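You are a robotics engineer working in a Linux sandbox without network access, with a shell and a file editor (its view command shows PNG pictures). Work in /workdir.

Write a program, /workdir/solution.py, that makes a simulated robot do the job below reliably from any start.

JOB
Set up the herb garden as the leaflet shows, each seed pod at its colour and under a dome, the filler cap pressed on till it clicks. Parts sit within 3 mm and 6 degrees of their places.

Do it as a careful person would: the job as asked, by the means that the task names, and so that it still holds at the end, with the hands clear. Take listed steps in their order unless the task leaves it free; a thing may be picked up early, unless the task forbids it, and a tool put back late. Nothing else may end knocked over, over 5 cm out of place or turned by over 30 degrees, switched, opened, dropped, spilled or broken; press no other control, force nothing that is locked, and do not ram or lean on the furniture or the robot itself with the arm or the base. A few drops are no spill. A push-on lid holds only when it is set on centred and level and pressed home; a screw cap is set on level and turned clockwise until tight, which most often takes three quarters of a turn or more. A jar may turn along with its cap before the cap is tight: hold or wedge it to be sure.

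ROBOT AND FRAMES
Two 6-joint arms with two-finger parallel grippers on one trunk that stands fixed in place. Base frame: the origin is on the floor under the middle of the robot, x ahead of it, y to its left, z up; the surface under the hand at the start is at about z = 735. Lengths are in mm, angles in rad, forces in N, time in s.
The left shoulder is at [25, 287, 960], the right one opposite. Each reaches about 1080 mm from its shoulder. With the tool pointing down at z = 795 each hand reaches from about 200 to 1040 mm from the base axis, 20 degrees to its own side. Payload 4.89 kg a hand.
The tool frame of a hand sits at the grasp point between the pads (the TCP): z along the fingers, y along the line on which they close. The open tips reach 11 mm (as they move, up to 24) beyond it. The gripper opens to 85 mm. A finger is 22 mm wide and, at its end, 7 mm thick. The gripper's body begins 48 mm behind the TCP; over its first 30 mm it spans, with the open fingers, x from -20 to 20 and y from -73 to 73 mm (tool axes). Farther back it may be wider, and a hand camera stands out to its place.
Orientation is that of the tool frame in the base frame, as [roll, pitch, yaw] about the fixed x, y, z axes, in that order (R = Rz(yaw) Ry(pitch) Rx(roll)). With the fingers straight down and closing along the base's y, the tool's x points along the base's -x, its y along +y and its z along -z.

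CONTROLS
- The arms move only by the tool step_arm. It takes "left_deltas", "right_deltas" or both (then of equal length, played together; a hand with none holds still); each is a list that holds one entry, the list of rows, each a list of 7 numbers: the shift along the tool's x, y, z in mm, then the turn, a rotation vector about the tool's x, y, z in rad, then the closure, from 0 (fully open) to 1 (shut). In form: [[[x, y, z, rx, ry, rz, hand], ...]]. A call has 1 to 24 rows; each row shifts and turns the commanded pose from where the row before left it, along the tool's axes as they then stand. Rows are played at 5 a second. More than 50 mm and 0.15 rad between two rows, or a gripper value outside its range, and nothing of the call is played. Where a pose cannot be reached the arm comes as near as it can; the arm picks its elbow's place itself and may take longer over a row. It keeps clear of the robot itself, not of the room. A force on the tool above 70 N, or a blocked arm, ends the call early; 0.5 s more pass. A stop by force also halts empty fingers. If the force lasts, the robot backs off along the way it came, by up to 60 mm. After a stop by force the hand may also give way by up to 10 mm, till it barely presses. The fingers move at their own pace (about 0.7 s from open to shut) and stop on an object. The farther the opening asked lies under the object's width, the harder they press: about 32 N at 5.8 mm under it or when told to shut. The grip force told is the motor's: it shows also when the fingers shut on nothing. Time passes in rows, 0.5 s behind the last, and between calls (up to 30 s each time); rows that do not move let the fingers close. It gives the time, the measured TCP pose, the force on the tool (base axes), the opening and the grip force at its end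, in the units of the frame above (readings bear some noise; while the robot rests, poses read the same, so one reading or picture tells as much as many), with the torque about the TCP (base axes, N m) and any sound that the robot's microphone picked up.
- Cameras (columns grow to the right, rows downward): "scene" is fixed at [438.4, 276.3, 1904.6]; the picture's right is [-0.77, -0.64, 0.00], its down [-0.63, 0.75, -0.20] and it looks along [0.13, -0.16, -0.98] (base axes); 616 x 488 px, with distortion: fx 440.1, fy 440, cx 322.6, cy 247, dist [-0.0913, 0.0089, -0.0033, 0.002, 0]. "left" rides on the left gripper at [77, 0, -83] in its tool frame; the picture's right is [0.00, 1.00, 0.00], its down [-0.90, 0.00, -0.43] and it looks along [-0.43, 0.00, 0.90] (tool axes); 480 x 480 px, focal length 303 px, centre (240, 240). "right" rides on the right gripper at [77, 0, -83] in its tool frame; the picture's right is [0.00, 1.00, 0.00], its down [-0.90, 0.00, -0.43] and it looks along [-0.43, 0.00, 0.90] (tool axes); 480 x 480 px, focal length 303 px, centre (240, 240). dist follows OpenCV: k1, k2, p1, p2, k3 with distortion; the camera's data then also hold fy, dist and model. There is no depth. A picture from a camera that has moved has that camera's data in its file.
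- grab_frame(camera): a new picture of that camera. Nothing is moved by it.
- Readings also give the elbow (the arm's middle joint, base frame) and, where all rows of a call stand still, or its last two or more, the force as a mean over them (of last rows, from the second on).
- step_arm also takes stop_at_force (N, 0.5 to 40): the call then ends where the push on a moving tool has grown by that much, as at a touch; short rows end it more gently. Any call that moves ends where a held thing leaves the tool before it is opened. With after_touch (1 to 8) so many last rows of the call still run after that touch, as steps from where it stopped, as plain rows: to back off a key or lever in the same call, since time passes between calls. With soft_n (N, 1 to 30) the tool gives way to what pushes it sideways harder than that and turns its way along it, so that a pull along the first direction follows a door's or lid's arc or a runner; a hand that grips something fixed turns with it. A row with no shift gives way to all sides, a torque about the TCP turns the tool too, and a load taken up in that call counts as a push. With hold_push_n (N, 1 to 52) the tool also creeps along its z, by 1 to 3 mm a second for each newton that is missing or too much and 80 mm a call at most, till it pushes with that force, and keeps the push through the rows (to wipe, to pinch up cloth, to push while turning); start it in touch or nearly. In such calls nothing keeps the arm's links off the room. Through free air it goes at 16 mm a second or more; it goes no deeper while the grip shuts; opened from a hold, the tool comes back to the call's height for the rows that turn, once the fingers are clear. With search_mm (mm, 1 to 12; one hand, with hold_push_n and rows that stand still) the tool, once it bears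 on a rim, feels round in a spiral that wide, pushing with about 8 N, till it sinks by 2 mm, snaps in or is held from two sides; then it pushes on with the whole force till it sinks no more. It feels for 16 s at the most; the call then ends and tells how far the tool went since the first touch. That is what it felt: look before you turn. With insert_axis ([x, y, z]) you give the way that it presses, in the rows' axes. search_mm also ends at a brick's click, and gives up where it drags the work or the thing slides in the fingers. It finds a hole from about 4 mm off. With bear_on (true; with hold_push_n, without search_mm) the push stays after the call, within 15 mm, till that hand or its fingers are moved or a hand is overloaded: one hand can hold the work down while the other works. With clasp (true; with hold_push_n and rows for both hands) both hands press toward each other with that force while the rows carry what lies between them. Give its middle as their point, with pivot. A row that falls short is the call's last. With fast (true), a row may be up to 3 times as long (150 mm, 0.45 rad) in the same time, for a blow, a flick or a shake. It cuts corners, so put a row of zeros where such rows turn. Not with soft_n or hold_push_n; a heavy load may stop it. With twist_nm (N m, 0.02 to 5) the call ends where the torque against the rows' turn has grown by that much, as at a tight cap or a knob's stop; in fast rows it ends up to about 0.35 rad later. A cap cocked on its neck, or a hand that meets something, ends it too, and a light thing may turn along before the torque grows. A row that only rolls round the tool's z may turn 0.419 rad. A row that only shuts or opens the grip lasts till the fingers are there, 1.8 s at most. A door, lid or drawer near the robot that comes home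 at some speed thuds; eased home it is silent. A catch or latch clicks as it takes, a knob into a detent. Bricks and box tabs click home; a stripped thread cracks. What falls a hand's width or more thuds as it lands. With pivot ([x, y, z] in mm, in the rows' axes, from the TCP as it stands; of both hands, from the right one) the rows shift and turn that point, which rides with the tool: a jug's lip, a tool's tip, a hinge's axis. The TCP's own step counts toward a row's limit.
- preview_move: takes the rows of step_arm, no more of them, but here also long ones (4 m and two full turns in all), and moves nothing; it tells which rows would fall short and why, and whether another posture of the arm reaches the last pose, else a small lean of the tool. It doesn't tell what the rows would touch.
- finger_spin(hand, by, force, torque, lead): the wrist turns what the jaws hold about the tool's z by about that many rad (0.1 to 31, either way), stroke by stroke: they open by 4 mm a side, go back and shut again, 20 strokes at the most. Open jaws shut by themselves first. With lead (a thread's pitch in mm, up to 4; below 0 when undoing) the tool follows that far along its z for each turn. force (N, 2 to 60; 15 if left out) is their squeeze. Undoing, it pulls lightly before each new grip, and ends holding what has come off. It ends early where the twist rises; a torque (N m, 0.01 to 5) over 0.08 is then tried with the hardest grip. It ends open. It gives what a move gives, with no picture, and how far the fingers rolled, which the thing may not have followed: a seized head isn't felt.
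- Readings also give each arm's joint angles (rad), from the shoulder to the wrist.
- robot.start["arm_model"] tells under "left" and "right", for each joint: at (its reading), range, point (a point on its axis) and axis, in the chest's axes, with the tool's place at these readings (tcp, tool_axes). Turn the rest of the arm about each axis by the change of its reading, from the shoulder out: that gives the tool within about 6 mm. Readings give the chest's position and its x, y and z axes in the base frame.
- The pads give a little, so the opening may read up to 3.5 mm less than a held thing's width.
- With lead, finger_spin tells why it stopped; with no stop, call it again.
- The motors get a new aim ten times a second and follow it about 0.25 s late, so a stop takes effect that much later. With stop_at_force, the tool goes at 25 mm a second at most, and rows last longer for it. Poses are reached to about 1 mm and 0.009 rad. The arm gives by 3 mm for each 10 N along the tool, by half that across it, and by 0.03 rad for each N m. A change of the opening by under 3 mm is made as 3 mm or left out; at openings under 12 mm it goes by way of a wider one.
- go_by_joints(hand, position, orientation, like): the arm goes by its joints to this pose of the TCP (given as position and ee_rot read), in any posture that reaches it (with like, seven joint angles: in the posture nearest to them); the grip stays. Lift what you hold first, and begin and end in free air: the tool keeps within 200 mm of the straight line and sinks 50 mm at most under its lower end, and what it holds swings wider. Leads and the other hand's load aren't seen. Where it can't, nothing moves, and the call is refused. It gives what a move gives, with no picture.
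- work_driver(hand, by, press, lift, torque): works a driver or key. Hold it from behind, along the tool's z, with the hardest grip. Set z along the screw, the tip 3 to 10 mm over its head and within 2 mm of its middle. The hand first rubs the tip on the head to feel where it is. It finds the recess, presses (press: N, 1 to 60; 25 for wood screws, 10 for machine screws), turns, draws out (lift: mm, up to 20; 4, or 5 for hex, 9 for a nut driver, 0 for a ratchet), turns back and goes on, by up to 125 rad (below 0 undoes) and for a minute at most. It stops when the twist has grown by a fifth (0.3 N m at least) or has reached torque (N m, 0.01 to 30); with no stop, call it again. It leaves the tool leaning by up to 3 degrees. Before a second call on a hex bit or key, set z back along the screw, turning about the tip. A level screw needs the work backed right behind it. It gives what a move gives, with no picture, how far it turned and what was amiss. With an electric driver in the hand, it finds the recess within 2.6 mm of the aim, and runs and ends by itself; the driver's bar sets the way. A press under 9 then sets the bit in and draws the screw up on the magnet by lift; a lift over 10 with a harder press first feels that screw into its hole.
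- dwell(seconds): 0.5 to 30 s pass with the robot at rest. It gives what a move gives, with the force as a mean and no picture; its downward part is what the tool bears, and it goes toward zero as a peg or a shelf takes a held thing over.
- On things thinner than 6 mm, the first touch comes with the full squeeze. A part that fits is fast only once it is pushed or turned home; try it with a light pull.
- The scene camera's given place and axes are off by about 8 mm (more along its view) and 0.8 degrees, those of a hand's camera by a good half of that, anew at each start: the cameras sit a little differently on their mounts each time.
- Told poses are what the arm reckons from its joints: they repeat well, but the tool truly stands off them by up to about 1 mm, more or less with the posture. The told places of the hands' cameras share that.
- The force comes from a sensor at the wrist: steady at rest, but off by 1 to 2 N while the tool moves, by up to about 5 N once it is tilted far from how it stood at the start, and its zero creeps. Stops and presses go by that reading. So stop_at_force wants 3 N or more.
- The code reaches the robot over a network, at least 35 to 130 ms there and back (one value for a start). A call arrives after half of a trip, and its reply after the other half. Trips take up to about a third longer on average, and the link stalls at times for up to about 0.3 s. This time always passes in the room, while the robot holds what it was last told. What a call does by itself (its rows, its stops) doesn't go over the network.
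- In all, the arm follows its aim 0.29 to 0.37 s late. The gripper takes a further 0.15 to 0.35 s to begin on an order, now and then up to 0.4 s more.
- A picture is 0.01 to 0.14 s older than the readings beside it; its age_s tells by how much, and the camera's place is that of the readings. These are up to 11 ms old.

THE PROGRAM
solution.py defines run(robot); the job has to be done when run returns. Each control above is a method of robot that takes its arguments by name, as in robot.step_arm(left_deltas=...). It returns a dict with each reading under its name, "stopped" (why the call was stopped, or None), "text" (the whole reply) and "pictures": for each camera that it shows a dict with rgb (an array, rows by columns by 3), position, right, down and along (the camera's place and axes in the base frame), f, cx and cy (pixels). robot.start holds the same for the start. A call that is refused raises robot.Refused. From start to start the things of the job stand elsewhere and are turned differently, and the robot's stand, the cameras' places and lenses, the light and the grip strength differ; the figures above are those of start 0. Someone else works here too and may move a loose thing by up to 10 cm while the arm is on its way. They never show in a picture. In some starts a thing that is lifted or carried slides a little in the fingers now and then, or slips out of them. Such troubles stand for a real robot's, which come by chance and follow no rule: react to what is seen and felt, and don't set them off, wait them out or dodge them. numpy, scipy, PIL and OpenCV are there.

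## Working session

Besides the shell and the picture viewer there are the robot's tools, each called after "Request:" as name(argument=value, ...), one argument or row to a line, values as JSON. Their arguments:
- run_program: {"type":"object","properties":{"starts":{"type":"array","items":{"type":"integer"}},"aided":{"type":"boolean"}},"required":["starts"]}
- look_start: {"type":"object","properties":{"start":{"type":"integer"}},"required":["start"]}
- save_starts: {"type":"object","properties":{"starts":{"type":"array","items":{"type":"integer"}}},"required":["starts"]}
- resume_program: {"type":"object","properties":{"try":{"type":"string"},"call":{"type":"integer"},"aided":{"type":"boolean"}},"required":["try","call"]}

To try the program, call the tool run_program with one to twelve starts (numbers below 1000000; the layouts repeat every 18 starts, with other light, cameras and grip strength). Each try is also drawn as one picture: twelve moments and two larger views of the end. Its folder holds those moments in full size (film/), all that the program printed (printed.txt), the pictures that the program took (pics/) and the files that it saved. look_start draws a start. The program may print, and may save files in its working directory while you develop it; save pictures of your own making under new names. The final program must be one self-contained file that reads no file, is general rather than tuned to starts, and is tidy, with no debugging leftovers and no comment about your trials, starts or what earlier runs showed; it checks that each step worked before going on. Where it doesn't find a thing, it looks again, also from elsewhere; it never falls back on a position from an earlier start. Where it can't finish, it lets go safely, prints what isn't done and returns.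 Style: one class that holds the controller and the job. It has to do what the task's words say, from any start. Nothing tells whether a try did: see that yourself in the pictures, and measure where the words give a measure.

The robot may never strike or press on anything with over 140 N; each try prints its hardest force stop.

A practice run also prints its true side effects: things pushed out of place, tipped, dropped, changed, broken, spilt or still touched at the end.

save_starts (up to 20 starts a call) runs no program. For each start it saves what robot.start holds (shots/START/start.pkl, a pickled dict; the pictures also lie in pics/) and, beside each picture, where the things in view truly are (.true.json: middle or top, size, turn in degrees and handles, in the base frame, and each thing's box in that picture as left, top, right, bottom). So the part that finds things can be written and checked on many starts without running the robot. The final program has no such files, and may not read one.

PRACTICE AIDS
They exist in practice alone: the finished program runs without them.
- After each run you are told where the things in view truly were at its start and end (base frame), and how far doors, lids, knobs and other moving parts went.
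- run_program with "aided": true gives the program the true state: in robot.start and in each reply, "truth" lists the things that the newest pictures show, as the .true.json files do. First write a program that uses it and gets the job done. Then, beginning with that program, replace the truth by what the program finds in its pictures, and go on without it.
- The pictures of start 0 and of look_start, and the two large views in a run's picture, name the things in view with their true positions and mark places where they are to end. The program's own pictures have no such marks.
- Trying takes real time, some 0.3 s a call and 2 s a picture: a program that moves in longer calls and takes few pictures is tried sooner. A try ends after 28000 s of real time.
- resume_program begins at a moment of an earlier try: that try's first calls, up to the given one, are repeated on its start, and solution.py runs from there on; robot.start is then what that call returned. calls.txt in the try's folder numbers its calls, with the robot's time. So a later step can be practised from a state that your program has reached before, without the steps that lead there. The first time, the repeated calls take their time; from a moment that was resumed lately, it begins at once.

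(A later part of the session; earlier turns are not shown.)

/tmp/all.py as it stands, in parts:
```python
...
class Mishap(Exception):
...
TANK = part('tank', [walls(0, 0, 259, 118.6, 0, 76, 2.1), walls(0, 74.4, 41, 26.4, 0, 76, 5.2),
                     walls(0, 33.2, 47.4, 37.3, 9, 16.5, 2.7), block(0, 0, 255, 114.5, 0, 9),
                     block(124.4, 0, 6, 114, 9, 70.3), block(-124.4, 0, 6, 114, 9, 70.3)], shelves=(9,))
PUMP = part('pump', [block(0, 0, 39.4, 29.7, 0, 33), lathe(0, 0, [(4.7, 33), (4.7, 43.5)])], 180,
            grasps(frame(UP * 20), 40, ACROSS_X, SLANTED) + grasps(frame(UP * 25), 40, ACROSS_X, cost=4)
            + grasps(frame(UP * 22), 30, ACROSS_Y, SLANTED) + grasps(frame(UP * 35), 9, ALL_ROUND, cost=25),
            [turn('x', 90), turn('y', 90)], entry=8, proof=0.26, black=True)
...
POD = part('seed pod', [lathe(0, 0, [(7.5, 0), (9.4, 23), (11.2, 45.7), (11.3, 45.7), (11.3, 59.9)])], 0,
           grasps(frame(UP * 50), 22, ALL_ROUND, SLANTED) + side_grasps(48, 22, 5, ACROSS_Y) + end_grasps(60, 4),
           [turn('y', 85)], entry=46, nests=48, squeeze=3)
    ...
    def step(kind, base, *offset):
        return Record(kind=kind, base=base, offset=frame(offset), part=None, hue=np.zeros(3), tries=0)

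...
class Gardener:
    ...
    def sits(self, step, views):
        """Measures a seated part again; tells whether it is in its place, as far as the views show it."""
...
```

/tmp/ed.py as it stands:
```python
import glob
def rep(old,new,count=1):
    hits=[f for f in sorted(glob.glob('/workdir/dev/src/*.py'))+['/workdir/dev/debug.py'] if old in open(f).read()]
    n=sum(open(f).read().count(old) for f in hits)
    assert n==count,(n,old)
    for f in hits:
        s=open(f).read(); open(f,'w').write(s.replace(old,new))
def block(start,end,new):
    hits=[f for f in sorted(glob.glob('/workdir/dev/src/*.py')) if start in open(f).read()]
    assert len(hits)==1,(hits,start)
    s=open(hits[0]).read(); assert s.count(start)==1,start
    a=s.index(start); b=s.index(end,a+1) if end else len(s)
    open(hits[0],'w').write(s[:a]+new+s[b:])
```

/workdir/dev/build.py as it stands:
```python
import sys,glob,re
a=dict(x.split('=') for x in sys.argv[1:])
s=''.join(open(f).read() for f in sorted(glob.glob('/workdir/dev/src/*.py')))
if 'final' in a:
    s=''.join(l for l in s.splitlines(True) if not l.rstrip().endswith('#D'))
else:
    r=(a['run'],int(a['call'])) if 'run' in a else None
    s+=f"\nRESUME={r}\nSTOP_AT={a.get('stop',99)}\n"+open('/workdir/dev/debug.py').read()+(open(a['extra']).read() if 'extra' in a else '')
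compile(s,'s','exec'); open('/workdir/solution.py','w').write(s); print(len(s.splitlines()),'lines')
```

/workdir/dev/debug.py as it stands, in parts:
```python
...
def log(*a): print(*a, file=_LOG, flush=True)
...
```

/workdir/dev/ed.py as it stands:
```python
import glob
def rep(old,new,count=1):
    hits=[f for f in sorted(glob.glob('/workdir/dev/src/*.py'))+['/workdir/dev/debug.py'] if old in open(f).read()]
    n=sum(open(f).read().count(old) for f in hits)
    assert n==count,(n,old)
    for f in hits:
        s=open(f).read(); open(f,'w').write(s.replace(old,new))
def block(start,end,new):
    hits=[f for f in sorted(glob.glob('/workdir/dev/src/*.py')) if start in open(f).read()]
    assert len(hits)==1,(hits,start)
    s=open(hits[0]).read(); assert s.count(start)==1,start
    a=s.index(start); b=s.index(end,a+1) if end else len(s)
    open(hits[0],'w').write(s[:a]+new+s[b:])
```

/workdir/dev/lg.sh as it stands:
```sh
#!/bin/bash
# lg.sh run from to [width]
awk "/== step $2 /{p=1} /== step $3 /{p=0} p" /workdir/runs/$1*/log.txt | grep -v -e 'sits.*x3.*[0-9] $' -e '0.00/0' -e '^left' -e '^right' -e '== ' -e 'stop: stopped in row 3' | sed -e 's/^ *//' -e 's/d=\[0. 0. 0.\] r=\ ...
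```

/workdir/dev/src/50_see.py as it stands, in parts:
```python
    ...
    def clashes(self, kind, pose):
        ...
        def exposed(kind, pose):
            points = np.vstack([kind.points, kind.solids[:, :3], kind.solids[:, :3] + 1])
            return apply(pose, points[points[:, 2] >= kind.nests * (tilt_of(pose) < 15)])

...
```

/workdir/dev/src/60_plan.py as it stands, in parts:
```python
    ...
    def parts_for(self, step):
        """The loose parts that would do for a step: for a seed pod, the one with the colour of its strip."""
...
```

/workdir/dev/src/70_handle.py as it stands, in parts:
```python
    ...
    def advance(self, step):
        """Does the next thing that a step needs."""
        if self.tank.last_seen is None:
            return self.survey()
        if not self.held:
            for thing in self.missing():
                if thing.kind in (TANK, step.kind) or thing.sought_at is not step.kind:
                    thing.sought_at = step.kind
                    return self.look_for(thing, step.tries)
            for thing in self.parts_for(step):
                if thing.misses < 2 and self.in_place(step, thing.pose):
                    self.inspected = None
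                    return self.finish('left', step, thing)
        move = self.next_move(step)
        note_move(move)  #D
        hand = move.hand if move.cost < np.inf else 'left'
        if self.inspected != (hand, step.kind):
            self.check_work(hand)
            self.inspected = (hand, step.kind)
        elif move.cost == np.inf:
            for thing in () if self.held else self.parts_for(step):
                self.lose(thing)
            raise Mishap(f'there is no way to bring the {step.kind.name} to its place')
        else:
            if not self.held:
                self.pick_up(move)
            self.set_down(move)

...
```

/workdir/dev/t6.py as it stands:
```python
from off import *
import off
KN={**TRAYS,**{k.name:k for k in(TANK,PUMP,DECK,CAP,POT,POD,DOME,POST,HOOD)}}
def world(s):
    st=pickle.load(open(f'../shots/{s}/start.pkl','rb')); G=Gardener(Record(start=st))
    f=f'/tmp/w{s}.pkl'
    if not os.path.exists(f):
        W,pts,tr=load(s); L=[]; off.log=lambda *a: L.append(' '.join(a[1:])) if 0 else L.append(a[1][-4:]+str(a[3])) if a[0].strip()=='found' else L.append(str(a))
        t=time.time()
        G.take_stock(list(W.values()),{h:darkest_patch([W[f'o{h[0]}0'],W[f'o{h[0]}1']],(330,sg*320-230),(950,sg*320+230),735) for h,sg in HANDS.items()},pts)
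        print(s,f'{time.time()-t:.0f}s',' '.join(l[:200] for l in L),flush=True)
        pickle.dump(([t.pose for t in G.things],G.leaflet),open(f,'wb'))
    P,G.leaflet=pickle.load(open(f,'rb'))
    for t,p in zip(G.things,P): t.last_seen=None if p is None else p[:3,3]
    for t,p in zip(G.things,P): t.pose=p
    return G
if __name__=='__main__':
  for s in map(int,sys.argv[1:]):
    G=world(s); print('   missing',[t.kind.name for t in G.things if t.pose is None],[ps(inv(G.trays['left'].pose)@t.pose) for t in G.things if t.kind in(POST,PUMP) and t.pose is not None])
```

Request:
run_program(
  starts=[3,7,4,5,9,11],
  aided=true,
)

```text
start 3: the program ran to its end; ended at 3234 s after 827 calls; force stops 0; side effects: none; picture: runs/012_start3/film.png
truly, at the start (base frame, mm): herb garden tank middle [433.0, -10.0, 773.0], turned -82.0 degrees; water pump middle [297.0, 339.0, 761.0], turned -70.0 degrees; planting deck middle [527.0, 306.0, 751.0], turned -92.0 degrees; net pot middle [360.0, 439.0, 759.0], turned -126.0 degrees; basil seed pod middle [396.0, -366.0, 769.0], turned -150.0 degrees; sprouting dome middle [372.0, -206.0, 757.0], turned -92.0 degrees; net pot middle [412.0, 363.0, 765.0], turned -92.0 degrees; chives seed pod middle [434.0, -208.0, 769.0], turned -92.0 degrees; sprouting dome middle [334.0, -257.0, 757.0], turned -92.0 degrees; net pot middle [410.0, 310.0, 765.0], turned -92.0 degrees; dill seed pod middle [430.0, -314.0, 769.0], turned -92.0 degrees; sprouting dome middle [368.0, -311.0, 757.0], turned -92.0 degrees; net pot middle [408.0, 258.0, 765.0], turned -92.0 degrees; mint seed pod middle [426.0, -419.0, 769.0], turned -92.0 degrees; sprouting dome middle [330.0, -363.0, 757.0], turned -92.0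 degrees; net pot middle [405.0, 205.0, 765.0], turned -92.0 degrees
truly, at the end (base frame, mm): herb garden tank middle [433.0, -10.0, 773.0], turned -82.0 degrees; planting deck middle [420.0, -12.0, 817.0], turned -82.0 degrees; net pot middle [360.0, 439.0, 759.0], turned -126.0 degrees; basil seed pod middle [396.0, -366.0, 769.0], turned -150.0 degrees; sprouting dome middle [372.0, -206.0, 757.0], turned -92.0 degrees; net pot middle [412.0, 363.0, 765.0], turned -93.0 degrees; chives seed pod middle [434.0, -208.0, 769.0], turned -92.0 degrees; sprouting dome middle [334.0, -257.0, 757.0], turned -92.0 degrees; net pot middle [410.0, 310.0, 765.0], turned -93.0 degrees; dill seed pod middle [430.0, -314.0, 769.0], turned -92.0 degrees; sprouting dome middle [368.0, -311.0, 757.0], turned -92.0 degrees; net pot middle [407.0, 258.0, 765.0], turned -93.0 degrees; mint seed pod middle [426.0, -419.0, 769.0], turned -92.0 degrees; sprouting dome middle [330.0, -363.0, 757.0], turned -92.0 degrees; net pot middle [405.0, 205.0, 765.0], turned -92.0 degrees; chilli seed pod middle [432.0, -261.0, 769.0], turned -92.0 degrees
Stopped: the net pot is nowhere to be seen. Not done: net pot, net pot, net pot, net pot, net pot, seed pod, seed pod, seed pod, seed pod, seed pod, dome, dome, dome, dome, dome, lamp post, lamp hood

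start 7: the program ran to its end; ended at 3946 s after 1049 calls; force stops 0; side effects: none; picture: runs/012_start7/film.png
truly, at the start (base frame, mm): herb garden tank middle [422.0, 5.0, 773.0], turned 179.0 degrees; water pump middle [352.0, 308.0, 761.0], turned -90.0 degrees; planting deck middle [559.0, 310.0, 751.0], turned -90.0 degrees; net pot middle [327.0, 431.0, 765.0], turned 95.0 degrees; basil seed pod middle [420.0, -381.0, 769.0], turned -93.0 degrees; sprouting dome middle [366.0, -220.0, 757.0], turned -93.0 degrees; net pot middle [440.0, 362.0, 765.0], turned -89.0 degrees; chives seed pod middle [428.0, -223.0, 769.0], turned -93.0 degrees; sprouting dome middle [327.0, -271.0, 757.0], turned -93.0 degrees; net pot middle [442.0, 309.0, 765.0], turned -90.0 degrees; dill seed pod middle [422.0, -329.0, 769.0], turned -93.0 degrees; sprouting dome middle [361.0, -325.0, 757.0], turned -93.0 degrees; net pot middle [442.0, 256.0, 765.0], turned -90.0 degrees; mint seed pod middle [417.0, -434.0, 769.0], turned -93.0 degrees; sprouting dome middle [322.0, -376.0, 757.0], turned -93.0 degrees; net pot middle [383.0, 214.0, 765.0], turned 86.0 degrees
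truly, at the end (base frame, mm): herb garden tank middle [422.0, 5.0, 773.0], turned 179.0 degrees; planting deck middle [423.0, 18.0, 817.0], turned 179.0 degrees; net pot middle [375.0, 30.0, 797.0], turned 47.0 degrees; basil seed pod middle [420.0, -381.0, 769.0], turned -93.0 degrees; sprouting dome middle [366.0, -220.0, 757.0], turned -93.0 degrees; net pot middle [424.0, 29.0, 797.0], turned -152.0 degrees; chives seed pod middle [428.0, -223.0, 769.0], turned -93.0 degrees; sprouting dome middle [327.0, -271.0, 757.0], turned -93.0 degrees; net pot middle [441.0, 309.0, 766.0], turned -90.0 degrees; dill seed pod middle [422.0, -329.0, 769.0], turned -93.0 degrees; sprouting dome middle [361.0, -325.0, 757.0], turned -93.0 degrees; net pot middle [442.0, 256.0, 765.0], turned -90.0 degrees; mint seed pod middle [417.0, -434.0, 769.0], turned -93.0 degrees; sprouting dome middle [322.0, -376.0, 757.0], turned -93.0 degrees; net pot middle [472.0, 28.0, 797.0], turned 102.0 degrees; chilli seed pod middle [457.0, -267.0, 769.0], turned -5.0 degrees
Stopped: the net pot is nowhere to be seen. Not done: net pot, net pot, seed pod, seed pod, seed pod, seed pod, seed pod, dome, dome, dome, dome, dome, lamp post, lamp hood

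start 4: the program ran to its end; ended at 1938 s after 609 calls; force stops 0; side effects: none; picture: runs/012_start4/film.png
truly, at the start (base frame, mm): herb garden tank middle [617.0, 36.0, 773.0], turned -90.0 degrees; water pump middle [464.0, 372.0, 761.0], turned 6.0 degrees; planting deck middle [691.0, 366.0, 751.0], turned -88.0 degrees; net pot middle [571.0, 468.0, 765.0], turned -88.0 degrees; basil seed pod middle [571.0, -328.0, 769.0], turned -88.0 degrees; sprouting dome middle [503.0, -172.0, 757.0], turned -88.0 degrees; net pot middle [526.0, 452.0, 755.0], turned -16.0 degrees; chives seed pod middle [595.0, -174.0, 769.0], turned -164.0 degrees; sprouting dome middle [469.0, -226.0, 757.0], turned -88.0 degrees; net pot middle [573.0, 362.0, 765.0], turned -89.0 degrees; dill seed pod middle [569.0, -275.0, 769.0], turned -88.0 degrees; sprouting dome middle [507.0, -278.0, 757.0], turned -88.0 degrees; net pot middle [575.0, 310.0, 765.0], turned -88.0 degrees; mint seed pod middle [573.0, -381.0, 769.0], turned -88.0 degrees; sprouting dome middle [473.0, -332.0, 757.0], turned -88.0 degrees; net pot middle [577.0, 257.0, 765.0], turned -88.0 degrees
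truly, at the end (base frame, mm): herb garden tank middle [617.0, 36.0, 773.0], turned -90.0 degrees; planting deck middle [603.0, 36.0, 817.0], turned -90.0 degrees; net pot middle [591.0, 35.0, 797.0], turned -118.0 degrees; basil seed pod middle [571.0, -328.0, 769.0], turned -88.0 degrees; sprouting dome middle [503.0, -172.0, 757.0], turned -88.0 degrees; net pot middle [590.0, 131.0, 797.0], turned 123.0 degrees; chives seed pod middle [595.0, -174.0, 769.0], turned -164.0 degrees; sprouting dome middle [469.0, -226.0, 757.0], turned -88.0 degrees; net pot middle [574.0, 363.0, 766.0], turned -90.0 degrees; dill seed pod middle [569.0, -275.0, 769.0], turned -88.0 degrees; sprouting dome middle [507.0, -278.0, 757.0], turned -88.0 degrees; net pot middle [590.0, 84.0, 797.0], turned 154.0 degrees; mint seed pod middle [573.0, -381.0, 769.0], turned -88.0 degrees; sprouting dome middle [473.0, -332.0, 757.0], turned -88.0 degrees; net pot middle [592.0, -13.0, 797.0], turned -147.0 degrees; chilli seed pod middle [533.0, -227.0, 769.0], turned 157.0 degrees
Stopped: the net pot is not where it was. Not done: net pot, seed pod, seed pod, seed pod, seed pod, seed pod, dome, dome, dome, dome, dome, lamp post, lamp hood

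start 5: the program ran to its end; ended at 2227 s after 630 calls; force stops 0; side effects: none; picture: runs/012_start5/film.png
truly, at the start (base frame, mm): herb garden tank middle [810.0, 34.0, 773.0], turned -89.0 degrees; water pump middle [713.0, 394.0, 761.0], turned 169.0 degrees; planting deck middle [895.0, 358.0, 751.0], turned -84.0 degrees; net pot middle [721.0, 466.0, 765.0], turned -20.0 degrees; basil seed pod middle [772.0, -336.0, 769.0], turned -89.0 degrees; sprouting dome middle [706.0, -179.0, 757.0], turned -89.0 degrees; net pot middle [773.0, 398.0, 765.0], turned -84.0 degrees; chives seed pod middle [768.0, -177.0, 769.0], turned -89.0 degrees; sprouting dome middle [671.0, -232.0, 757.0], turned -89.0 degrees; net pot middle [779.0, 345.0, 765.0], turned -84.0 degrees; dill seed pod middle [771.0, -283.0, 769.0], turned -89.0 degrees; sprouting dome middle [709.0, -284.0, 757.0], turned -89.0 degrees; net pot middle [784.0, 293.0, 765.0], turned -84.0 degrees; mint seed pod middle [773.0, -388.0, 769.0], turned -89.0 degrees; sprouting dome middle [674.0, -338.0, 757.0], turned -89.0 degrees; net pot middle [790.0, 240.0, 765.0], turned -84.0 degrees
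truly, at the end (base frame, mm): herb garden tank middle [810.0, 34.0, 773.0], turned -89.0 degrees; planting deck middle [797.0, 33.0, 817.0], turned -89.0 degrees; net pot middle [784.0, 128.0, 797.0], turned -111.0 degrees; basil seed pod middle [772.0, -336.0, 769.0], turned -89.0 degrees; sprouting dome middle [706.0, -179.0, 757.0], turned -89.0 degrees; net pot middle [785.0, 80.0, 797.0], turned 157.0 degrees; chives seed pod middle [768.0, -177.0, 769.0], turned -89.0 degrees; sprouting dome middle [671.0, -232.0, 757.0], turned -89.0 degrees; net pot middle [779.0, 345.0, 765.0], turned -84.0 degrees; dill seed pod middle [771.0, -283.0, 769.0], turned -89.0 degrees; sprouting dome middle [709.0, -284.0, 757.0], turned -89.0 degrees; net pot middle [786.0, -16.0, 797.0], turned -96.0 degrees; mint seed pod middle [773.0, -388.0, 769.0], turned -89.0 degrees; sprouting dome middle [674.0, -338.0, 757.0], turned -89.0 degrees; net pot middle [786.0, 33.0, 797.0], turned -53.0 degrees; chilli seed pod middle [769.0, -230.0, 769.0], turned -89.0 degrees
Stopped: the net pot is nowhere to be seen. Not done: net pot, seed pod, seed pod, seed pod, seed pod, seed pod, dome, dome, dome, dome, dome, lamp post, lamp hood

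start 9: the program ran to its end; ended at 986 s after 350 calls; force stops 0; side effects: none; picture: runs/012_start9/film.png
truly, at the start (base frame, mm): herb garden tank middle [622.0, 46.0, 773.0], turned -84.0 degrees; water pump middle [517.0, 337.0, 761.0], turned -87.0 degrees; planting deck middle [687.0, 369.0, 751.0], turned -84.0 degrees; net pot middle [439.0, 464.0, 765.0], turned -48.0 degrees; basil seed pod middle [573.0, -322.0, 769.0], turned -85.0 degrees; sprouting dome middle [497.0, -169.0, 757.0], turned -85.0 degrees; net pot middle [565.0, 408.0, 765.0], turned -84.0 degrees; chives seed pod middle [559.0, -164.0, 769.0], turned -85.0 degrees; sprouting dome middle [466.0, -225.0, 757.0], turned -85.0 degrees; net pot middle [571.0, 356.0, 765.0], turned -84.0 degrees; dill seed pod middle [599.0, -278.0, 769.0], turned 70.0 degrees; sprouting dome middle [506.0, -275.0, 757.0], turned -85.0 degrees; net pot middle [470.0, 226.0, 765.0], turned 21.0 degrees; mint seed pod middle [665.0, -415.0, 765.0], turned 142.0 degrees; sprouting dome middle [475.0, -330.0, 757.0], turned -85.0 degrees; net pot middle [583.0, 251.0, 765.0], turned -84.0 degrees
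truly, at the end (base frame, mm): herb garden tank middle [622.0, 46.0, 773.0], turned -84.0 degrees; planting deck middle [608.0, 44.0, 817.0], turned -84.0 degrees; net pot middle [587.0, 138.0, 797.0], turned -150.0 degrees; basil seed pod middle [573.0, -322.0, 769.0], turned -85.0 degrees; sprouting dome middle [497.0, -169.0, 757.0], turned -85.0 degrees; net pot middle [597.0, 43.0, 797.0], turned -167.0 degrees; chives seed pod middle [559.0, -164.0, 769.0], turned -85.0 degrees; sprouting dome middle [466.0, -225.0, 757.0], turned -85.0 degrees; net pot middle [571.0, 356.0, 765.0], turned -84.0 degrees; dill seed pod middle [599.0, -278.0, 769.0], turned 70.0 degrees; sprouting dome middle [506.0, -275.0, 757.0], turned -85.0 degrees; net pot middle [602.0, -5.0, 797.0], turned -18.0 degrees; mint seed pod middle [665.0, -415.0, 765.0], turned 142.0 degrees; sprouting dome middle [475.0, -330.0, 757.0], turned -85.0 degrees; net pot middle [592.0, 90.0, 797.0], turned -138.0 degrees; chilli seed pod middle [564.0, -216.0, 769.0], turned -85.0 degrees
Stopped: the net pot is not where it was. Not done: net pot, seed pod, seed pod, seed pod, seed pod, seed pod, dome, dome, dome, dome, dome, lamp post, lamp hood

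start 11: the program ran to its end; ended at 805 s after 332 calls; force stops 0; side effects: none; picture: runs/012_start11/film.png
truly, at the start (base frame, mm): herb garden tank middle [480.0, 140.0, 773.0], turned -90.0 degrees; water pump middle [336.0, 472.0, 761.0], turned -80.0 degrees; planting deck middle [548.0, 437.0, 751.0], turned -91.0 degrees; net pot middle [433.0, 545.0, 765.0], turned -91.0 degrees; basil seed pod middle [414.0, -238.0, 769.0], turned -87.0 degrees; sprouting dome middle [345.0, -83.0, 757.0], turned -87.0 degrees; net pot middle [432.0, 493.0, 765.0], turned -91.0 degrees; chives seed pod middle [438.0, -83.0, 769.0], turned -142.0 degrees; sprouting dome middle [312.0, -137.0, 757.0], turned -87.0 degrees; net pot middle [352.0, 411.0, 765.0], turned 113.0 degrees; dill seed pod middle [412.0, -186.0, 769.0], turned -87.0 degrees; sprouting dome middle [350.0, -188.0, 757.0], turned -87.0 degrees; net pot middle [429.0, 387.0, 765.0], turned -91.0 degrees; mint seed pod middle [417.0, -291.0, 769.0], turned -87.0 degrees; sprouting dome middle [316.0, -243.0, 757.0], turned -87.0 degrees; net pot middle [391.0, 314.0, 765.0], turned 79.0 degrees
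truly, at the end (base frame, mm): herb garden tank middle [480.0, 140.0, 773.0], turned -90.0 degrees; planting deck middle [466.0, 139.0, 817.0], turned -90.0 degrees; net pot middle [455.0, 235.0, 797.0], turned 163.0 degrees; basil seed pod middle [414.0, -238.0, 769.0], turned -87.0 degrees; sprouting dome middle [345.0, -83.0, 757.0], turned -87.0 degrees; net pot middle [455.0, 92.0, 797.0], turned 151.0 degrees; chives seed pod middle [438.0, -83.0, 769.0], turned -142.0 degrees; sprouting dome middle [312.0, -137.0, 757.0], turned -87.0 degrees; net pot middle [455.0, 188.0, 797.0], turned 51.0 degrees; dill seed pod middle [412.0, -186.0, 769.0], turned -87.0 degrees; sprouting dome middle [350.0, -188.0, 757.0], turned -87.0 degrees; net pot middle [455.0, 139.0, 797.0], turned -123.0 degrees; mint seed pod middle [417.0, -291.0, 769.0], turned -87.0 degrees; sprouting dome middle [316.0, -243.0, 757.0], turned -87.0 degrees; net pot middle [455.0, 43.0, 797.0], turned 21.0 degrees; chilli seed pod middle [409.0, -133.0, 769.0], turned -87.0 degrees
Stopped: the fingers did not get hold of the seed pod. Not done: seed pod, seed pod, seed pod, seed pod, seed pod, dome, dome, dome, dome, dome, lamp post, lamp hood
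```

```bash
cd /workdir/dev; cat > a.py <<'E'
from ed import *
rep('''            points = np.vstack([kind.points, kind.solids[:, :3], kind.solids[:, :3] + 1])
''','''            points = np.vstack([kind.points, (kind.points + kind.middle) / 2]) if kind is PUMP else kind.points
''')
rep('''                if thing.kind in (TANK, step.kind) or thing.sought_at is not step.kind:
''','''                needed = thing.kind is TANK or thing.kind is step.kind and (step.kind is POD or not self.parts_for(step))
                if needed or thing.sought_at is not step.kind:
''')
E
python a.py; rm /tmp/w*.pkl; seq 0 12 | xargs -P 2 -n 1 python t6.py 2>&1 | sed -e 's/  */ /g' | grep -v missing | cut -c1-420; for s in 3 4; do ./lg.sh 012_start$s 0 3 110 | grep -e plan -e touch -e MISH -e search -e LOST -e heard | uniq | head -24; done
```

```text
1 25s tray0.66 tray0.79 tank0.63 deck0.59 hood0.76 pot0.84 pot0.84 pot0.81 pot0.79 pot0.74 pod0.72 pod0.67 pod0.62 pod0.6 pod0.57 cap0.76 dome0.61 dome0.58 dome0.57 dome0.57 dome0.51 post0.55 pump0.37
0 29s tray0.67 tray0.76 tank0.66 deck0.53 hood0.75 pot0.83 pot0.83 pot0.82 pot0.81 pot0.8 pod0.71 pod0.61 pod0.57 pod0.56 pod0.54 cap0.76 dome0.65 dome0.63 dome0.62 dome0.61 dome0.61 post0.55 pump0.36
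2 25s tray0.59 tray0.78 tank0.67 deck0.63 hood0.76 pot0.84 pot0.84 pot0.84 pot0.84 pot0.66 pod0.73 pod0.68 pod0.65 pod0.63 pod0.62 cap0.78 dome0.61 dome0.58 dome0.56 dome0.55 dome0.55 post0.55 pump0.44
3 37s tray0.59 tray0.76 tank0.63 deck0.58 hood0.77 pot0.83 pot0.82 pot0.81 pot0.7 pot0.67 pod0.71 pod0.66 pod0.63 pod0.62 pod0.58 cap0.71 dome0.54 dome0.52 dome0.5 dome0.47 dome0.47 post0.56 pump0.32
4 40s tray0.65 tray0.77 tank0.63 deck0.52 hood0.76 pot0.83 pot0.82 pot0.82 pot0.8 pot0.64 pod0.7 pod0.68 pod0.61 pod0.61 pod0.57 cap0.79 dome0.55 dome0.55 dome0.54 dome0.5 dome0.47 post0.64 pump0.39
5 28s tray0.66 tray0.79 tank0.65 deck0.51 hood0.76 pot0.84 pot0.83 pot0.83 pot0.83 pot0.78 pod0.73 pod0.64 pod0.61 pod0.59 pod0.58 cap0.79 dome0.6 dome0.59 dome0.58 dome0.57 dome0.55 post0.59 pump0.35
6 25s tray0.57 tray0.75 tank0.63 deck0.5 hood0.76 pot0.84 pot0.83 pot0.82 pot0.81 pot0.8 pod0.68 pod0.62 pod0.58 pod0.58 pod0.55 cap0.75 dome0.51 dome0.5 dome0.49 dome0.49 dome0.45 post0.52 pump0.43
7 28s tray0.48 tray0.75 tank0.67 deck0.5 hood0.76 pot0.82 pot0.82 pot0.81 pot0.79 pot0.76 pod0.72 pod0.63 pod0.61 pod0.6 pod0.6 cap0.71 dome0.59 dome0.58 dome0.58 dome0.58 dome0.53 post0.65 pump0.37
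8 24s tray0.69 tray0.74 tank0.64 deck0.61 hood0.77 pot0.86 pot0.83 pot0.82 pot0.79 pot0.79 pod0.71 pod0.62 pod0.56 pod0.55 pod0.54 cap0.8 dome0.46 dome0.45 dome0.43 dome0.43 dome0.39 post0.6 pump0.5
9 27s tray0.66 tray0.75 tank0.66 deck0.61 hood0.76 pot0.82 pot0.82 pot0.81 pot0.8 pot0.78 pod0.77 pod0.72 pod0.7 pod0.68 pod0.64 cap0.78 dome0.6 dome0.58 dome0.56 dome0.56 dome0.53 post0.65 pump0.44
10 24s tray0.68 tray0.71 tank0.63 deck0.61 hood0.77 pot0.84 pot0.82 pot0.82 pot0.81 pot0.8 pod0.65 pod0.6 pod0.57 pod0.56 pod0.55 cap0.72 dome0.58 dome0.58 dome0.53 dome0.53 dome0.49 post0.67 pump0.4
11 27s tray0.69 tray0.78 tank0.64 deck0.58 hood0.75 pot0.85 pot0.83 pot0.83 pot0.83 pot0.82 pod0.72 pod0.64 pod0.63 pod0.6 pod0.58 cap0.77 dome0.59 dome0.55 dome0.53 dome0.51 dome0.5 post0.57 pump0.41
12 29s tray0.65 tray0.76 tank0.65 deck0.42 hood0.76 pot0.82 pot0.81 pot0.76 pot0.68 pot0.56 pod0.71 pod0.66 pod0.6 pod0.57 pod0.57 cap0.72 dome0.53 dome0.52 dome0.5 dome0.49 dome0.49 post0.61 pump0.37
MISHAP the net pot is nowhere to be seen
plan lamp post(356.5,349.3,739.5 y86.8 t0.0) PARK(570.0,-99.0,742.0 y-0.0 t90.0) left c77 (11,15) w30 o46/46 l
touch -0.4 [-0. 0.4] [ 0.8 -0.2 -0.1] 30.0 40.2
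LOST lamp post (570.0,-99.0,742.0 y-0.0 t90.0)
plan pump(295.6,339.9,739.5 y112.7 t0.0) left c9 (5,5) w40 o56/56 lean 24/24
touch 7.7 [-0.2 -0.7] [ 0.6 -0.8 -0.6] 39.9 33.1
touch 1.5 [-0.1 0.1] [ 0.6 -1.1 0.5] 39.9 33.0
MISHAP the net pot is nowhere to be seen
plan deck(525.1,306.2,739.5 y-92.5 t0.0) left c4 (2,2) w26 o42/42 lean 0/0
LOST deck (525.4,305.6,739.5 y-92.4 t0.0)
MISHAP the fingers did not get hold of the deck
plan deck(485.2,304.4,739.5 y-93.4 t0.0) left c4 (2,2) w26 o42/42 lean 0/0
touch 0.9 [0.7 0.2] [0. 0.2 0.1] 25.8 34.5
MISHAP the net pot is nowhere to be seen
plan filler cap(325.7,272.8,739.5 y-0.4 t0.0) left c5 (3,1) w33 o49/49 lean 12/12
touch 8.0 [ 0.5 -0. ] [ 0. 0.1 -0.3] 32.7 39.9
touch 0.5 [ 0. -0.2] [0. 0.4 1.3] 32.7 40.0
heard 278 snap
plan pump(463.0,372.6,738.7 y8.1 t0.0) PARK(470.0,140.0,735.0 y45.0 t0.0) left c19 (1,1) w30 o46/46 lean 0/0
touch -0.0 [0.2 0.4] [-0.1 0.4 0.5] 30.0 33.8
LOST pump (470.0,140.0,735.0 y45.0 t0.0)
plan pump(470.3,140.6,735.0 y41.8 t0.0) left c3 (1,2) w40 o56/56 lean 0/0
touch 1.6 [ 0.6 -0.3] [0.3 0.5 0.2] 40.0 28.0
plan lamp post(487.4,398.7,767.4 y85.7 t90.0) PARK(450.0,139.0,742.0 y0.0 t90.0) left c50 (1,3) w30 o46/46 lea
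touch -1.4 [ 0.3 -0.5] [0.2 0.2 1.5] 30.0 27.8
LOST lamp post (450.0,139.0,742.0 y0.0 t90.0)
plan deck(690.5,366.4,738.7 y-88.5 t0.0) left c4 (2,2) w26 o42/42 lean 0/0
touch 0.9 [0.5 0.1] [-0.1 0.3 1.7] 26.0 27.7
plan filler cap(464.7,284.3,738.7 y1.1 t0.0) left c2 (2,1) w33 o49/49 lean 0/0
touch 0.6 [0.1 0.3] [-0.8 0.2 1. ] 32.8 34.2
heard 172 snap
```

```bash
cd /workdir/dev; python build.py; rm -rf ../runs/012_*/{pics,v,ck}; df -h /workdir | tail -1
```

```text
1672 lines
/dev/vda        252G  2.8G   79G   4% /
```

Request:
run_program(
  starts=[3,7,4,5,9,11],
  aided=true,
)

```text
start 3: the program ran to its end; ended at 1461 s after 643 calls; force stops 0; side effects: none; picture: runs/013_start3/film.png
truly, at the start (base frame, mm): herb garden tank middle [433.0, -10.0, 773.0], turned -82.0 degrees; water pump middle [297.0, 339.0, 761.0], turned -70.0 degrees; planting deck middle [527.0, 306.0, 751.0], turned -92.0 degrees; net pot middle [360.0, 439.0, 759.0], turned -126.0 degrees; basil seed pod middle [396.0, -366.0, 769.0], turned -150.0 degrees; sprouting dome middle [372.0, -206.0, 757.0], turned -92.0 degrees; net pot middle [412.0, 363.0, 765.0], turned -92.0 degrees; chives seed pod middle [434.0, -208.0, 769.0], turned -92.0 degrees; sprouting dome middle [334.0, -257.0, 757.0], turned -92.0 degrees; net pot middle [410.0, 310.0, 765.0], turned -92.0 degrees; dill seed pod middle [430.0, -314.0, 769.0], turned -92.0 degrees; sprouting dome middle [368.0, -311.0, 757.0], turned -92.0 degrees; net pot middle [408.0, 258.0, 765.0], turned -92.0 degrees; mint seed pod middle [426.0, -419.0, 769.0], turned -92.0 degrees; sprouting dome middle [330.0, -363.0, 757.0], turned -92.0 degrees; net pot middle [405.0, 205.0, 765.0], turned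 -92.0 degrees
truly, at the end (base frame, mm): herb garden tank middle [432.0, -10.0, 773.0], turned -82.0 degrees; planting deck middle [419.0, -13.0, 817.0], turned -81.0 degrees; net pot middle [423.0, -110.0, 797.0], turned 97.0 degrees; basil seed pod middle [394.0, 80.0, 805.0], turned -80.0 degrees; sprouting dome middle [415.0, -63.0, 829.0], turned -42.0 degrees; net pot middle [393.0, 80.0, 797.0], turned -174.0 degrees; chives seed pod middle [400.0, 34.0, 805.0], turned -24.0 degrees; sprouting dome middle [400.0, 34.0, 829.0], turned -67.0 degrees; net pot middle [415.0, -63.0, 797.0], turned 158.0 degrees; dill seed pod middle [408.0, -15.0, 805.0], turned -129.0 degrees; sprouting dome middle [423.0, -110.0, 829.0], turned -22.0 degrees; net pot middle [401.0, 33.0, 797.0], turned 170.0 degrees; mint seed pod middle [414.0, -62.0, 805.0], turned -9.0 degrees; sprouting dome middle [409.0, -15.0, 829.0], turned 159.0 degrees; net pot middle [408.0, -15.0, 797.0], turned -57.0 degrees; chilli seed pod middle [424.0, -110.0, 805.0], turned -21.0 degrees
Stopped: there is no way to bring the dome to its place. Not done: dome

start 7: the program ran to its end; ended at 883 s after 433 calls; force stops 0; side effects: none; picture: runs/013_start7/film.png
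truly, at the start (base frame, mm): herb garden tank middle [422.0, 5.0, 773.0], turned 179.0 degrees; water pump middle [352.0, 308.0, 761.0], turned -90.0 degrees; planting deck middle [559.0, 310.0, 751.0], turned -90.0 degrees; net pot middle [327.0, 431.0, 765.0], turned 95.0 degrees; basil seed pod middle [420.0, -381.0, 769.0], turned -93.0 degrees; sprouting dome middle [366.0, -220.0, 757.0], turned -93.0 degrees; net pot middle [440.0, 362.0, 765.0], turned -89.0 degrees; chives seed pod middle [428.0, -223.0, 769.0], turned -93.0 degrees; sprouting dome middle [327.0, -271.0, 757.0], turned -93.0 degrees; net pot middle [442.0, 309.0, 765.0], turned -90.0 degrees; dill seed pod middle [422.0, -329.0, 769.0], turned -93.0 degrees; sprouting dome middle [361.0, -325.0, 757.0], turned -93.0 degrees; net pot middle [442.0, 256.0, 765.0], turned -90.0 degrees; mint seed pod middle [417.0, -434.0, 769.0], turned -93.0 degrees; sprouting dome middle [322.0, -376.0, 757.0], turned -93.0 degrees; net pot middle [383.0, 214.0, 765.0], turned 86.0 degrees
truly, at the end (base frame, mm): herb garden tank middle [422.0, 5.0, 773.0], turned 179.0 degrees; planting deck middle [422.0, 18.0, 817.0], turned 179.0 degrees; net pot middle [327.0, 31.0, 797.0], turned 86.0 degrees; chilli seed pod middle [327.0, 32.0, 805.0], turned 23.0 degrees; sprouting dome middle [327.0, 31.0, 829.0], turned -76.0 degrees; lamp post middle [421.0, -56.0, 857.0], turned -1.0 degrees; grow lamp hood middle [422.0, -4.0, 940.0], turned 179.0 degrees; filler cap middle [422.0, -19.0, 826.0], turned 82.0 degrees
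The herb garden is set up.

start 4: the program ran to its end; ended at 1141 s after 518 calls; force stops 0; side effects: none; picture: runs/013_start4/film.png
truly, at the start (base frame, mm): herb garden tank middle [617.0, 36.0, 773.0], turned -90.0 degrees; water pump middle [464.0, 372.0, 761.0], turned 6.0 degrees; planting deck middle [691.0, 366.0, 751.0], turned -88.0 degrees; net pot middle [571.0, 468.0, 765.0], turned -88.0 degrees; basil seed pod middle [571.0, -328.0, 769.0], turned -88.0 degrees; sprouting dome middle [503.0, -172.0, 757.0], turned -88.0 degrees; net pot middle [526.0, 452.0, 755.0], turned -16.0 degrees; chives seed pod middle [595.0, -174.0, 769.0], turned -164.0 degrees; sprouting dome middle [469.0, -226.0, 757.0], turned -88.0 degrees; net pot middle [573.0, 362.0, 765.0], turned -89.0 degrees; dill seed pod middle [569.0, -275.0, 769.0], turned -88.0 degrees; sprouting dome middle [507.0, -278.0, 757.0], turned -88.0 degrees; net pot middle [575.0, 310.0, 765.0], turned -88.0 degrees; mint seed pod middle [573.0, -381.0, 769.0], turned -88.0 degrees; sprouting dome middle [473.0, -332.0, 757.0], turned -88.0 degrees; net pot middle [577.0, 257.0, 765.0], turned -88.0 degrees
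truly, at the end (base frame, mm): herb garden tank middle [617.0, 36.0, 773.0], turned -90.0 degrees; planting deck middle [604.0, 36.0, 817.0], turned -90.0 degrees; net pot middle [593.0, -13.0, 797.0], turned -166.0 degrees; basil seed pod middle [592.0, 133.0, 805.0], turned -25.0 degrees; sprouting dome middle [592.0, -13.0, 829.0], turned -41.0 degrees; net pot middle [594.0, -60.0, 797.0], turned 124.0 degrees; chives seed pod middle [593.0, 84.0, 805.0], turned -120.0 degrees; sprouting dome middle [594.0, -59.0, 829.0], turned -28.0 degrees; net pot middle [593.0, 84.0, 797.0], turned -167.0 degrees; dill seed pod middle [593.0, 36.0, 805.0], turned -42.0 degrees; sprouting dome middle [593.0, 37.0, 829.0], turned -46.0 degrees; net pot middle [593.0, 36.0, 797.0], turned -157.0 degrees; mint seed pod middle [592.0, -12.0, 805.0], turned -26.0 degrees; sprouting dome middle [593.0, 133.0, 829.0], turned -9.0 degrees; net pot middle [592.0, 133.0, 797.0], turned -163.0 degrees; chilli seed pod middle [594.0, -60.0, 805.0], turned -144.0 degrees
Stopped: there is no way to bring the lamp post to its place. Not done: lamp post, lamp hood

start 5: the program ran to its end; ended at 909 s after 453 calls; force stops 0; side effects: none; picture: runs/013_start5/film.png
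truly, at the start (base frame, mm): herb garden tank middle [810.0, 34.0, 773.0], turned -89.0 degrees; water pump middle [713.0, 394.0, 761.0], turned 169.0 degrees; planting deck middle [895.0, 358.0, 751.0], turned -84.0 degrees; net pot middle [721.0, 466.0, 765.0], turned -20.0 degrees; basil seed pod middle [772.0, -336.0, 769.0], turned -89.0 degrees; sprouting dome middle [706.0, -179.0, 757.0], turned -89.0 degrees; net pot middle [773.0, 398.0, 765.0], turned -84.0 degrees; chives seed pod middle [768.0, -177.0, 769.0], turned -89.0 degrees; sprouting dome middle [671.0, -232.0, 757.0], turned -89.0 degrees; net pot middle [779.0, 345.0, 765.0], turned -84.0 degrees; dill seed pod middle [771.0, -283.0, 769.0], turned -89.0 degrees; sprouting dome middle [709.0, -284.0, 757.0], turned -89.0 degrees; net pot middle [784.0, 293.0, 765.0], turned -84.0 degrees; mint seed pod middle [773.0, -388.0, 769.0], turned -89.0 degrees; sprouting dome middle [674.0, -338.0, 757.0], turned -89.0 degrees; net pot middle [790.0, 240.0, 765.0], turned -84.0 degrees
truly, at the end (base frame, mm): herb garden tank middle [809.0, 34.0, 773.0], turned -89.0 degrees; planting deck middle [796.0, 35.0, 817.0], turned -89.0 degrees; net pot middle [781.0, 131.0, 797.0], turned -108.0 degrees; basil seed pod middle [781.0, 132.0, 805.0], turned -25.0 degrees; sprouting dome middle [783.0, 81.0, 829.0], turned -27.0 degrees; net pot middle [785.0, -14.0, 797.0], turned -156.0 degrees; chives seed pod middle [783.0, 82.0, 805.0], turned -29.0 degrees; sprouting dome middle [784.0, 33.0, 829.0], turned -49.0 degrees; net pot middle [783.0, 82.0, 797.0], turned -96.0 degrees; dill seed pod middle [784.0, 34.0, 805.0], turned -41.0 degrees; sprouting dome middle [780.0, 131.0, 829.0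], turned -29.0 degrees; net pot middle [786.0, -62.0, 797.0], turned -158.0 degrees; mint seed pod middle [786.0, -15.0, 805.0], turned -29.0 degrees; sprouting dome middle [787.0, -62.0, 829.0], turned -31.0 degrees; net pot middle [784.0, 34.0, 797.0], turned -52.0 degrees; chilli seed pod middle [787.0, -63.0, 805.0], turned -27.0 degrees
The herb garden is set up.

start 9: the program ran to its end; ended at 838 s after 416 calls; force stops 0; side effects: none; picture: runs/013_start9/film.png
truly, at the start (base frame, mm): herb garden tank middle [622.0, 46.0, 773.0], turned -84.0 degrees; water pump middle [517.0, 337.0, 761.0], turned -87.0 degrees; planting deck middle [687.0, 369.0, 751.0], turned -84.0 degrees; net pot middle [439.0, 464.0, 765.0], turned -48.0 degrees; basil seed pod middle [573.0, -322.0, 769.0], turned -85.0 degrees; sprouting dome middle [497.0, -169.0, 757.0], turned -85.0 degrees; net pot middle [565.0, 408.0, 765.0], turned -84.0 degrees; chives seed pod middle [559.0, -164.0, 769.0], turned -85.0 degrees; sprouting dome middle [466.0, -225.0, 757.0], turned -85.0 degrees; net pot middle [571.0, 356.0, 765.0], turned -84.0 degrees; dill seed pod middle [599.0, -278.0, 769.0], turned 70.0 degrees; sprouting dome middle [506.0, -275.0, 757.0], turned -85.0 degrees; net pot middle [470.0, 226.0, 765.0], turned 21.0 degrees; mint seed pod middle [665.0, -415.0, 765.0], turned 142.0 degrees; sprouting dome middle [475.0, -330.0, 757.0], turned -85.0 degrees; net pot middle [583.0, 251.0, 765.0], turned -84.0 degrees
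truly, at the end (base frame, mm): herb garden tank middle [622.0, 46.0, 773.0], turned -84.0 degrees; planting deck middle [608.0, 44.0, 817.0], turned -84.0 degrees; net pot middle [592.0, 91.0, 797.0], turned -132.0 degrees; basil seed pod middle [586.0, 139.0, 805.0], turned -12.0 degrees; sprouting dome middle [586.0, 138.0, 829.0], turned -35.0 degrees; net pot middle [597.0, 43.0, 797.0], turned -169.0 degrees; chives seed pod middle [592.0, 91.0, 805.0], turned -17.0 degrees; sprouting dome middle [602.0, -4.0, 829.0], turned -33.0 degrees; net pot middle [586.0, 138.0, 797.0], turned -166.0 degrees; dill seed pod middle [597.0, 42.0, 805.0], turned 107.0 degrees; sprouting dome middle [592.0, 92.0, 829.0], turned -4.0 degrees; net pot middle [607.0, -52.0, 797.0], turned -36.0 degrees; mint seed pod middle [603.0, -4.0, 805.0], turned -136.0 degrees; sprouting dome middle [607.0, -51.0, 829.0], turned -19.0 degrees; net pot middle [602.0, -5.0, 797.0], turned -137.0 degrees; chilli seed pod middle [606.0, -52.0, 805.0], turned -19.0 degrees
The herb garden is set up.

start 11: the program ran to its end; ended at 1179 s after 533 calls; force stops 0; side effects: none; picture: runs/013_start11/film.png
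truly, at the start (base frame, mm): herb garden tank middle [480.0, 140.0, 773.0], turned -90.0 degrees; water pump middle [336.0, 472.0, 761.0], turned -80.0 degrees; planting deck middle [548.0, 437.0, 751.0], turned -91.0 degrees; net pot middle [433.0, 545.0, 765.0], turned -91.0 degrees; basil seed pod middle [414.0, -238.0, 769.0], turned -87.0 degrees; sprouting dome middle [345.0, -83.0, 757.0], turned -87.0 degrees; net pot middle [432.0, 493.0, 765.0], turned -91.0 degrees; chives seed pod middle [438.0, -83.0, 769.0], turned -142.0 degrees; sprouting dome middle [312.0, -137.0, 757.0], turned -87.0 degrees; net pot middle [352.0, 411.0, 765.0], turned 113.0 degrees; dill seed pod middle [412.0, -186.0, 769.0], turned -87.0 degrees; sprouting dome middle [350.0, -188.0, 757.0], turned -87.0 degrees; net pot middle [429.0, 387.0, 765.0], turned -91.0 degrees; mint seed pod middle [417.0, -291.0, 769.0], turned -87.0 degrees; sprouting dome middle [316.0, -243.0, 757.0], turned -87.0 degrees; net pot middle [391.0, 314.0, 765.0], turned 79.0 degrees
truly, at the end (base frame, mm): herb garden tank middle [480.0, 140.0, 773.0], turned -90.0 degrees; planting deck middle [467.0, 139.0, 817.0], turned -90.0 degrees; net pot middle [454.0, 139.0, 797.0], turned -152.0 degrees; basil seed pod middle [454.0, 235.0, 805.0], turned -20.0 degrees; sprouting dome middle [454.0, 138.0, 829.0], turned 20.0 degrees; net pot middle [455.0, 92.0, 797.0], turned -179.0 degrees; chives seed pod middle [413.0, 207.0, 821.0], turned -78.0 degrees; sprouting dome middle [312.0, -137.0, 757.0], turned -87.0 degrees; net pot middle [454.0, 187.0, 797.0], turned -16.0 degrees; dill seed pod middle [455.0, 139.0, 805.0], turned -88.0 degrees; sprouting dome middle [338.0, 166.0, 753.0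], turned -51.0 degrees; net pot middle [455.0, 237.0, 797.0], turned -180.0 degrees; mint seed pod middle [455.0, 93.0, 805.0], turned -26.0 degrees; sprouting dome middle [316.0, -243.0, 757.0], turned -87.0 degrees; net pot middle [455.0, 43.0, 797.0], turned 20.0 degrees; chilli seed pod middle [455.0, 43.0, 805.0], turned -44.0 degrees
Stopped: the dome did not go down into its place. Not done: dome, dome, dome, dome, lamp post, lamp hood
```

```bash
cd /workdir/dev; cat > ev.sh <<'E'
#!/bin/bash
# ev.sh run [n] : events only
awk '/== step/{k=$3} /MISHAP|LOST|SHORT|search|thud|square|Traceback|no plan|stop: .*(left the tool|blocked|70 N)/{print k": "$0} /sits.*BAD/{split($0,a,"/"); split(a[2],b," "); if (b[1]>=25) print k": "$0} /touch/{if ($2>2.5||$2<-3) print k": "$1,$2}' /workdir/runs/$1/log.txt | sed -e 's/  */ /g' | cut -c1-110 | uniq | head -${2:-30}
E
chmod +x ev.sh; for s in 3 4 11 7 5 9; do echo "# $s"; ./ev.sh 013_start$s 24; done
```

```text
# 3
0: LOST lamp post (570.0,-99.0,742.0 y-0.0 t90.0)
1: touch 3.5
1: search [-0.2 -0.1 0.6] : it sank and bears ag [-0.8, -1.7, -4.2]
7: heard 214 thud
7: stop: stopped in row 15 (left hand): the held thing left the tool; the commanded pose is now the measured o
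7: LOST net pot (550.4,343.4,915.6 y96.5 t61.5)
7: MISHAP the net pot slipped out of the fingers
19: square 1.2580520693573969
19: sits#176 dome 15 v147x3 0.47/96 d=[-1.3 0.5 7. ] y3.9 t0.0 BAD
19: LOST dome (414.4,-63.8,809.6 y-80.8 t0.0)
19: MISHAP the dome does not sit right
19: sits#196 dome 15 v155x3 0.50/92 d=[-1.5 0.6 6.1] y1.7 t0.0 BAD
19: LOST dome (415.0,-62.7,811.3 y-85.3 t0.0)
19: MISHAP the dome does not sit right
15: no plan
15: LOST dome (408.7,-59.0,816.1 y-90.4 t32.4)
15: MISHAP there is no way to bring the dome to its place
15: no plan
15: LOST dome (410.8,-58.4,814.6 y-87.5 t24.0)
15: MISHAP there is no way to bring the dome to its place
19: sits#235 dome 15 v176x3 0.51/93 d=[-1.6 0.4 6. ] y1.2 t0.0 BAD
19: LOST dome (414.8,-62.2,811.7 y-85.9 t0.0)
19: MISHAP the dome does not sit right
19: sits#255 dome 15 v184x3 0.51/91 d=[-1.2 0.4 5.7] y0.0 t0.0 BAD
# 4
0: stop: stopped in row 7 (left hand): the held thing left the tool; the commanded pose is now the measured on
0: LOST pump (468.0,210.9,759.4 y32.5 t0.1)
0: MISHAP the pump slipped out of the fingers
1: LOST lamp post (450.0,139.0,742.0 y0.0 t90.0)
1: touch 7.4
1: touch 7.3
1: search [-0.3 0.2 0.7] : it sank and bears ag [0.0, -0.9, -6.5]
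7: LOST net pot (750.0,114.4,746.9 y147.1 t80.0)
16: touch 18.6
16: touch 13.9
16: touch 13.1
16: search [ 0.6 -0.1 0.5] ): it sank and bears a [0.2, -1.6, -7.4]
16: touch 4.4
16: touch 4.2
18: LOST lamp post (450.2,135.7,741.0 y-179.9 t89.7)
18: MISHAP the fingers did not get hold of the lamp post
18: no plan
18: LOST lamp post (502.7,205.2,740.3 y179.4 t89.7)
18: MISHAP there is no way to bring the lamp post to its place
18: no plan
18: LOST lamp post (502.2,205.2,740.8 y-0.5 t89.7)
18: MISHAP there is no way to bring the lamp post to its place
18: no plan
18: LOST lamp post (502.0,205.2,741.8 y-0.4 t90.1)
# 11
2: touch 5.7
9: sits#57 seed pod 9 v72x1 0.26/40 d=[ 0.1 -0.5 0. ] y0.0 t0.0 BAD
13: sits#93 seed pod 9 v94x3 0.30/122 d=[-0.4 -2.3 -0.5] y-0.6 t0.0 BAD
13: LOST seed pod (453.5,188.8,779.2 y-89.9 t0.0)
13: MISHAP the seed pod does not sit right
9: touch 28.3
9: touch 19.6
9: touch 15.8
9: touch 14.5
14: MISHAP the tank is not where it was
14: sits#145 seed pod 9 v122x3 0.21/118 d=[-3.6 0.4 0.5] y-0.1 t0.0 BAD
14: touch 19.5
14: touch 17.8
14: touch 17.6
14: search [-1.3 -3.6 9.1] [-1.3, 0.4, -0.5]
14: touch 16.8
14: MISHAP the dome did not go down into its place
14: touch 16.7
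14: touch 16.6
14: search [ 1.5 -0.7 7.4] [-2.3, 1.6, -0.2]
14: touch 16.2
14: touch 16.6
14: MISHAP the dome did not go down into its place
14: sits#177 seed pod 9 v132x3 0.28/118 d=[-3.3 0.8 -0.8] y0.6 t0.0 BAD
# 7
1: MISHAP the tank is not where it was
17: touch 9.6
19: square 0.09789836351312764
19: sits#166 deck 1 v143x3 0.29/96 d=[ 0. -1. 0.5] y0.8 t0.0 BAD
# 5
0: touch 4.9
0: search [-3.2 -4. 7.7] [-1.6, 1.8, -0.1]
0: touch 4.4
0: touch 4.5
0: MISHAP the pump did not go down into its place
16: touch 6.5
16: touch 6.3
16: search [ 0.3 -0.2 1.5] ): it sank and bears a [-1.2, 2.7, -11.6]
16: touch -5.6
18: touch 53.7
18: touch 53.4
18: search [0.8 1.7 2.8] : it sank and bears ag [2.4, -0.2, -31.0]
19: square 1.2065070607968271
# 9
18: touch 29.3
18: touch 2.9
18: touch 3.0
19: square 0.8587201882833106
```

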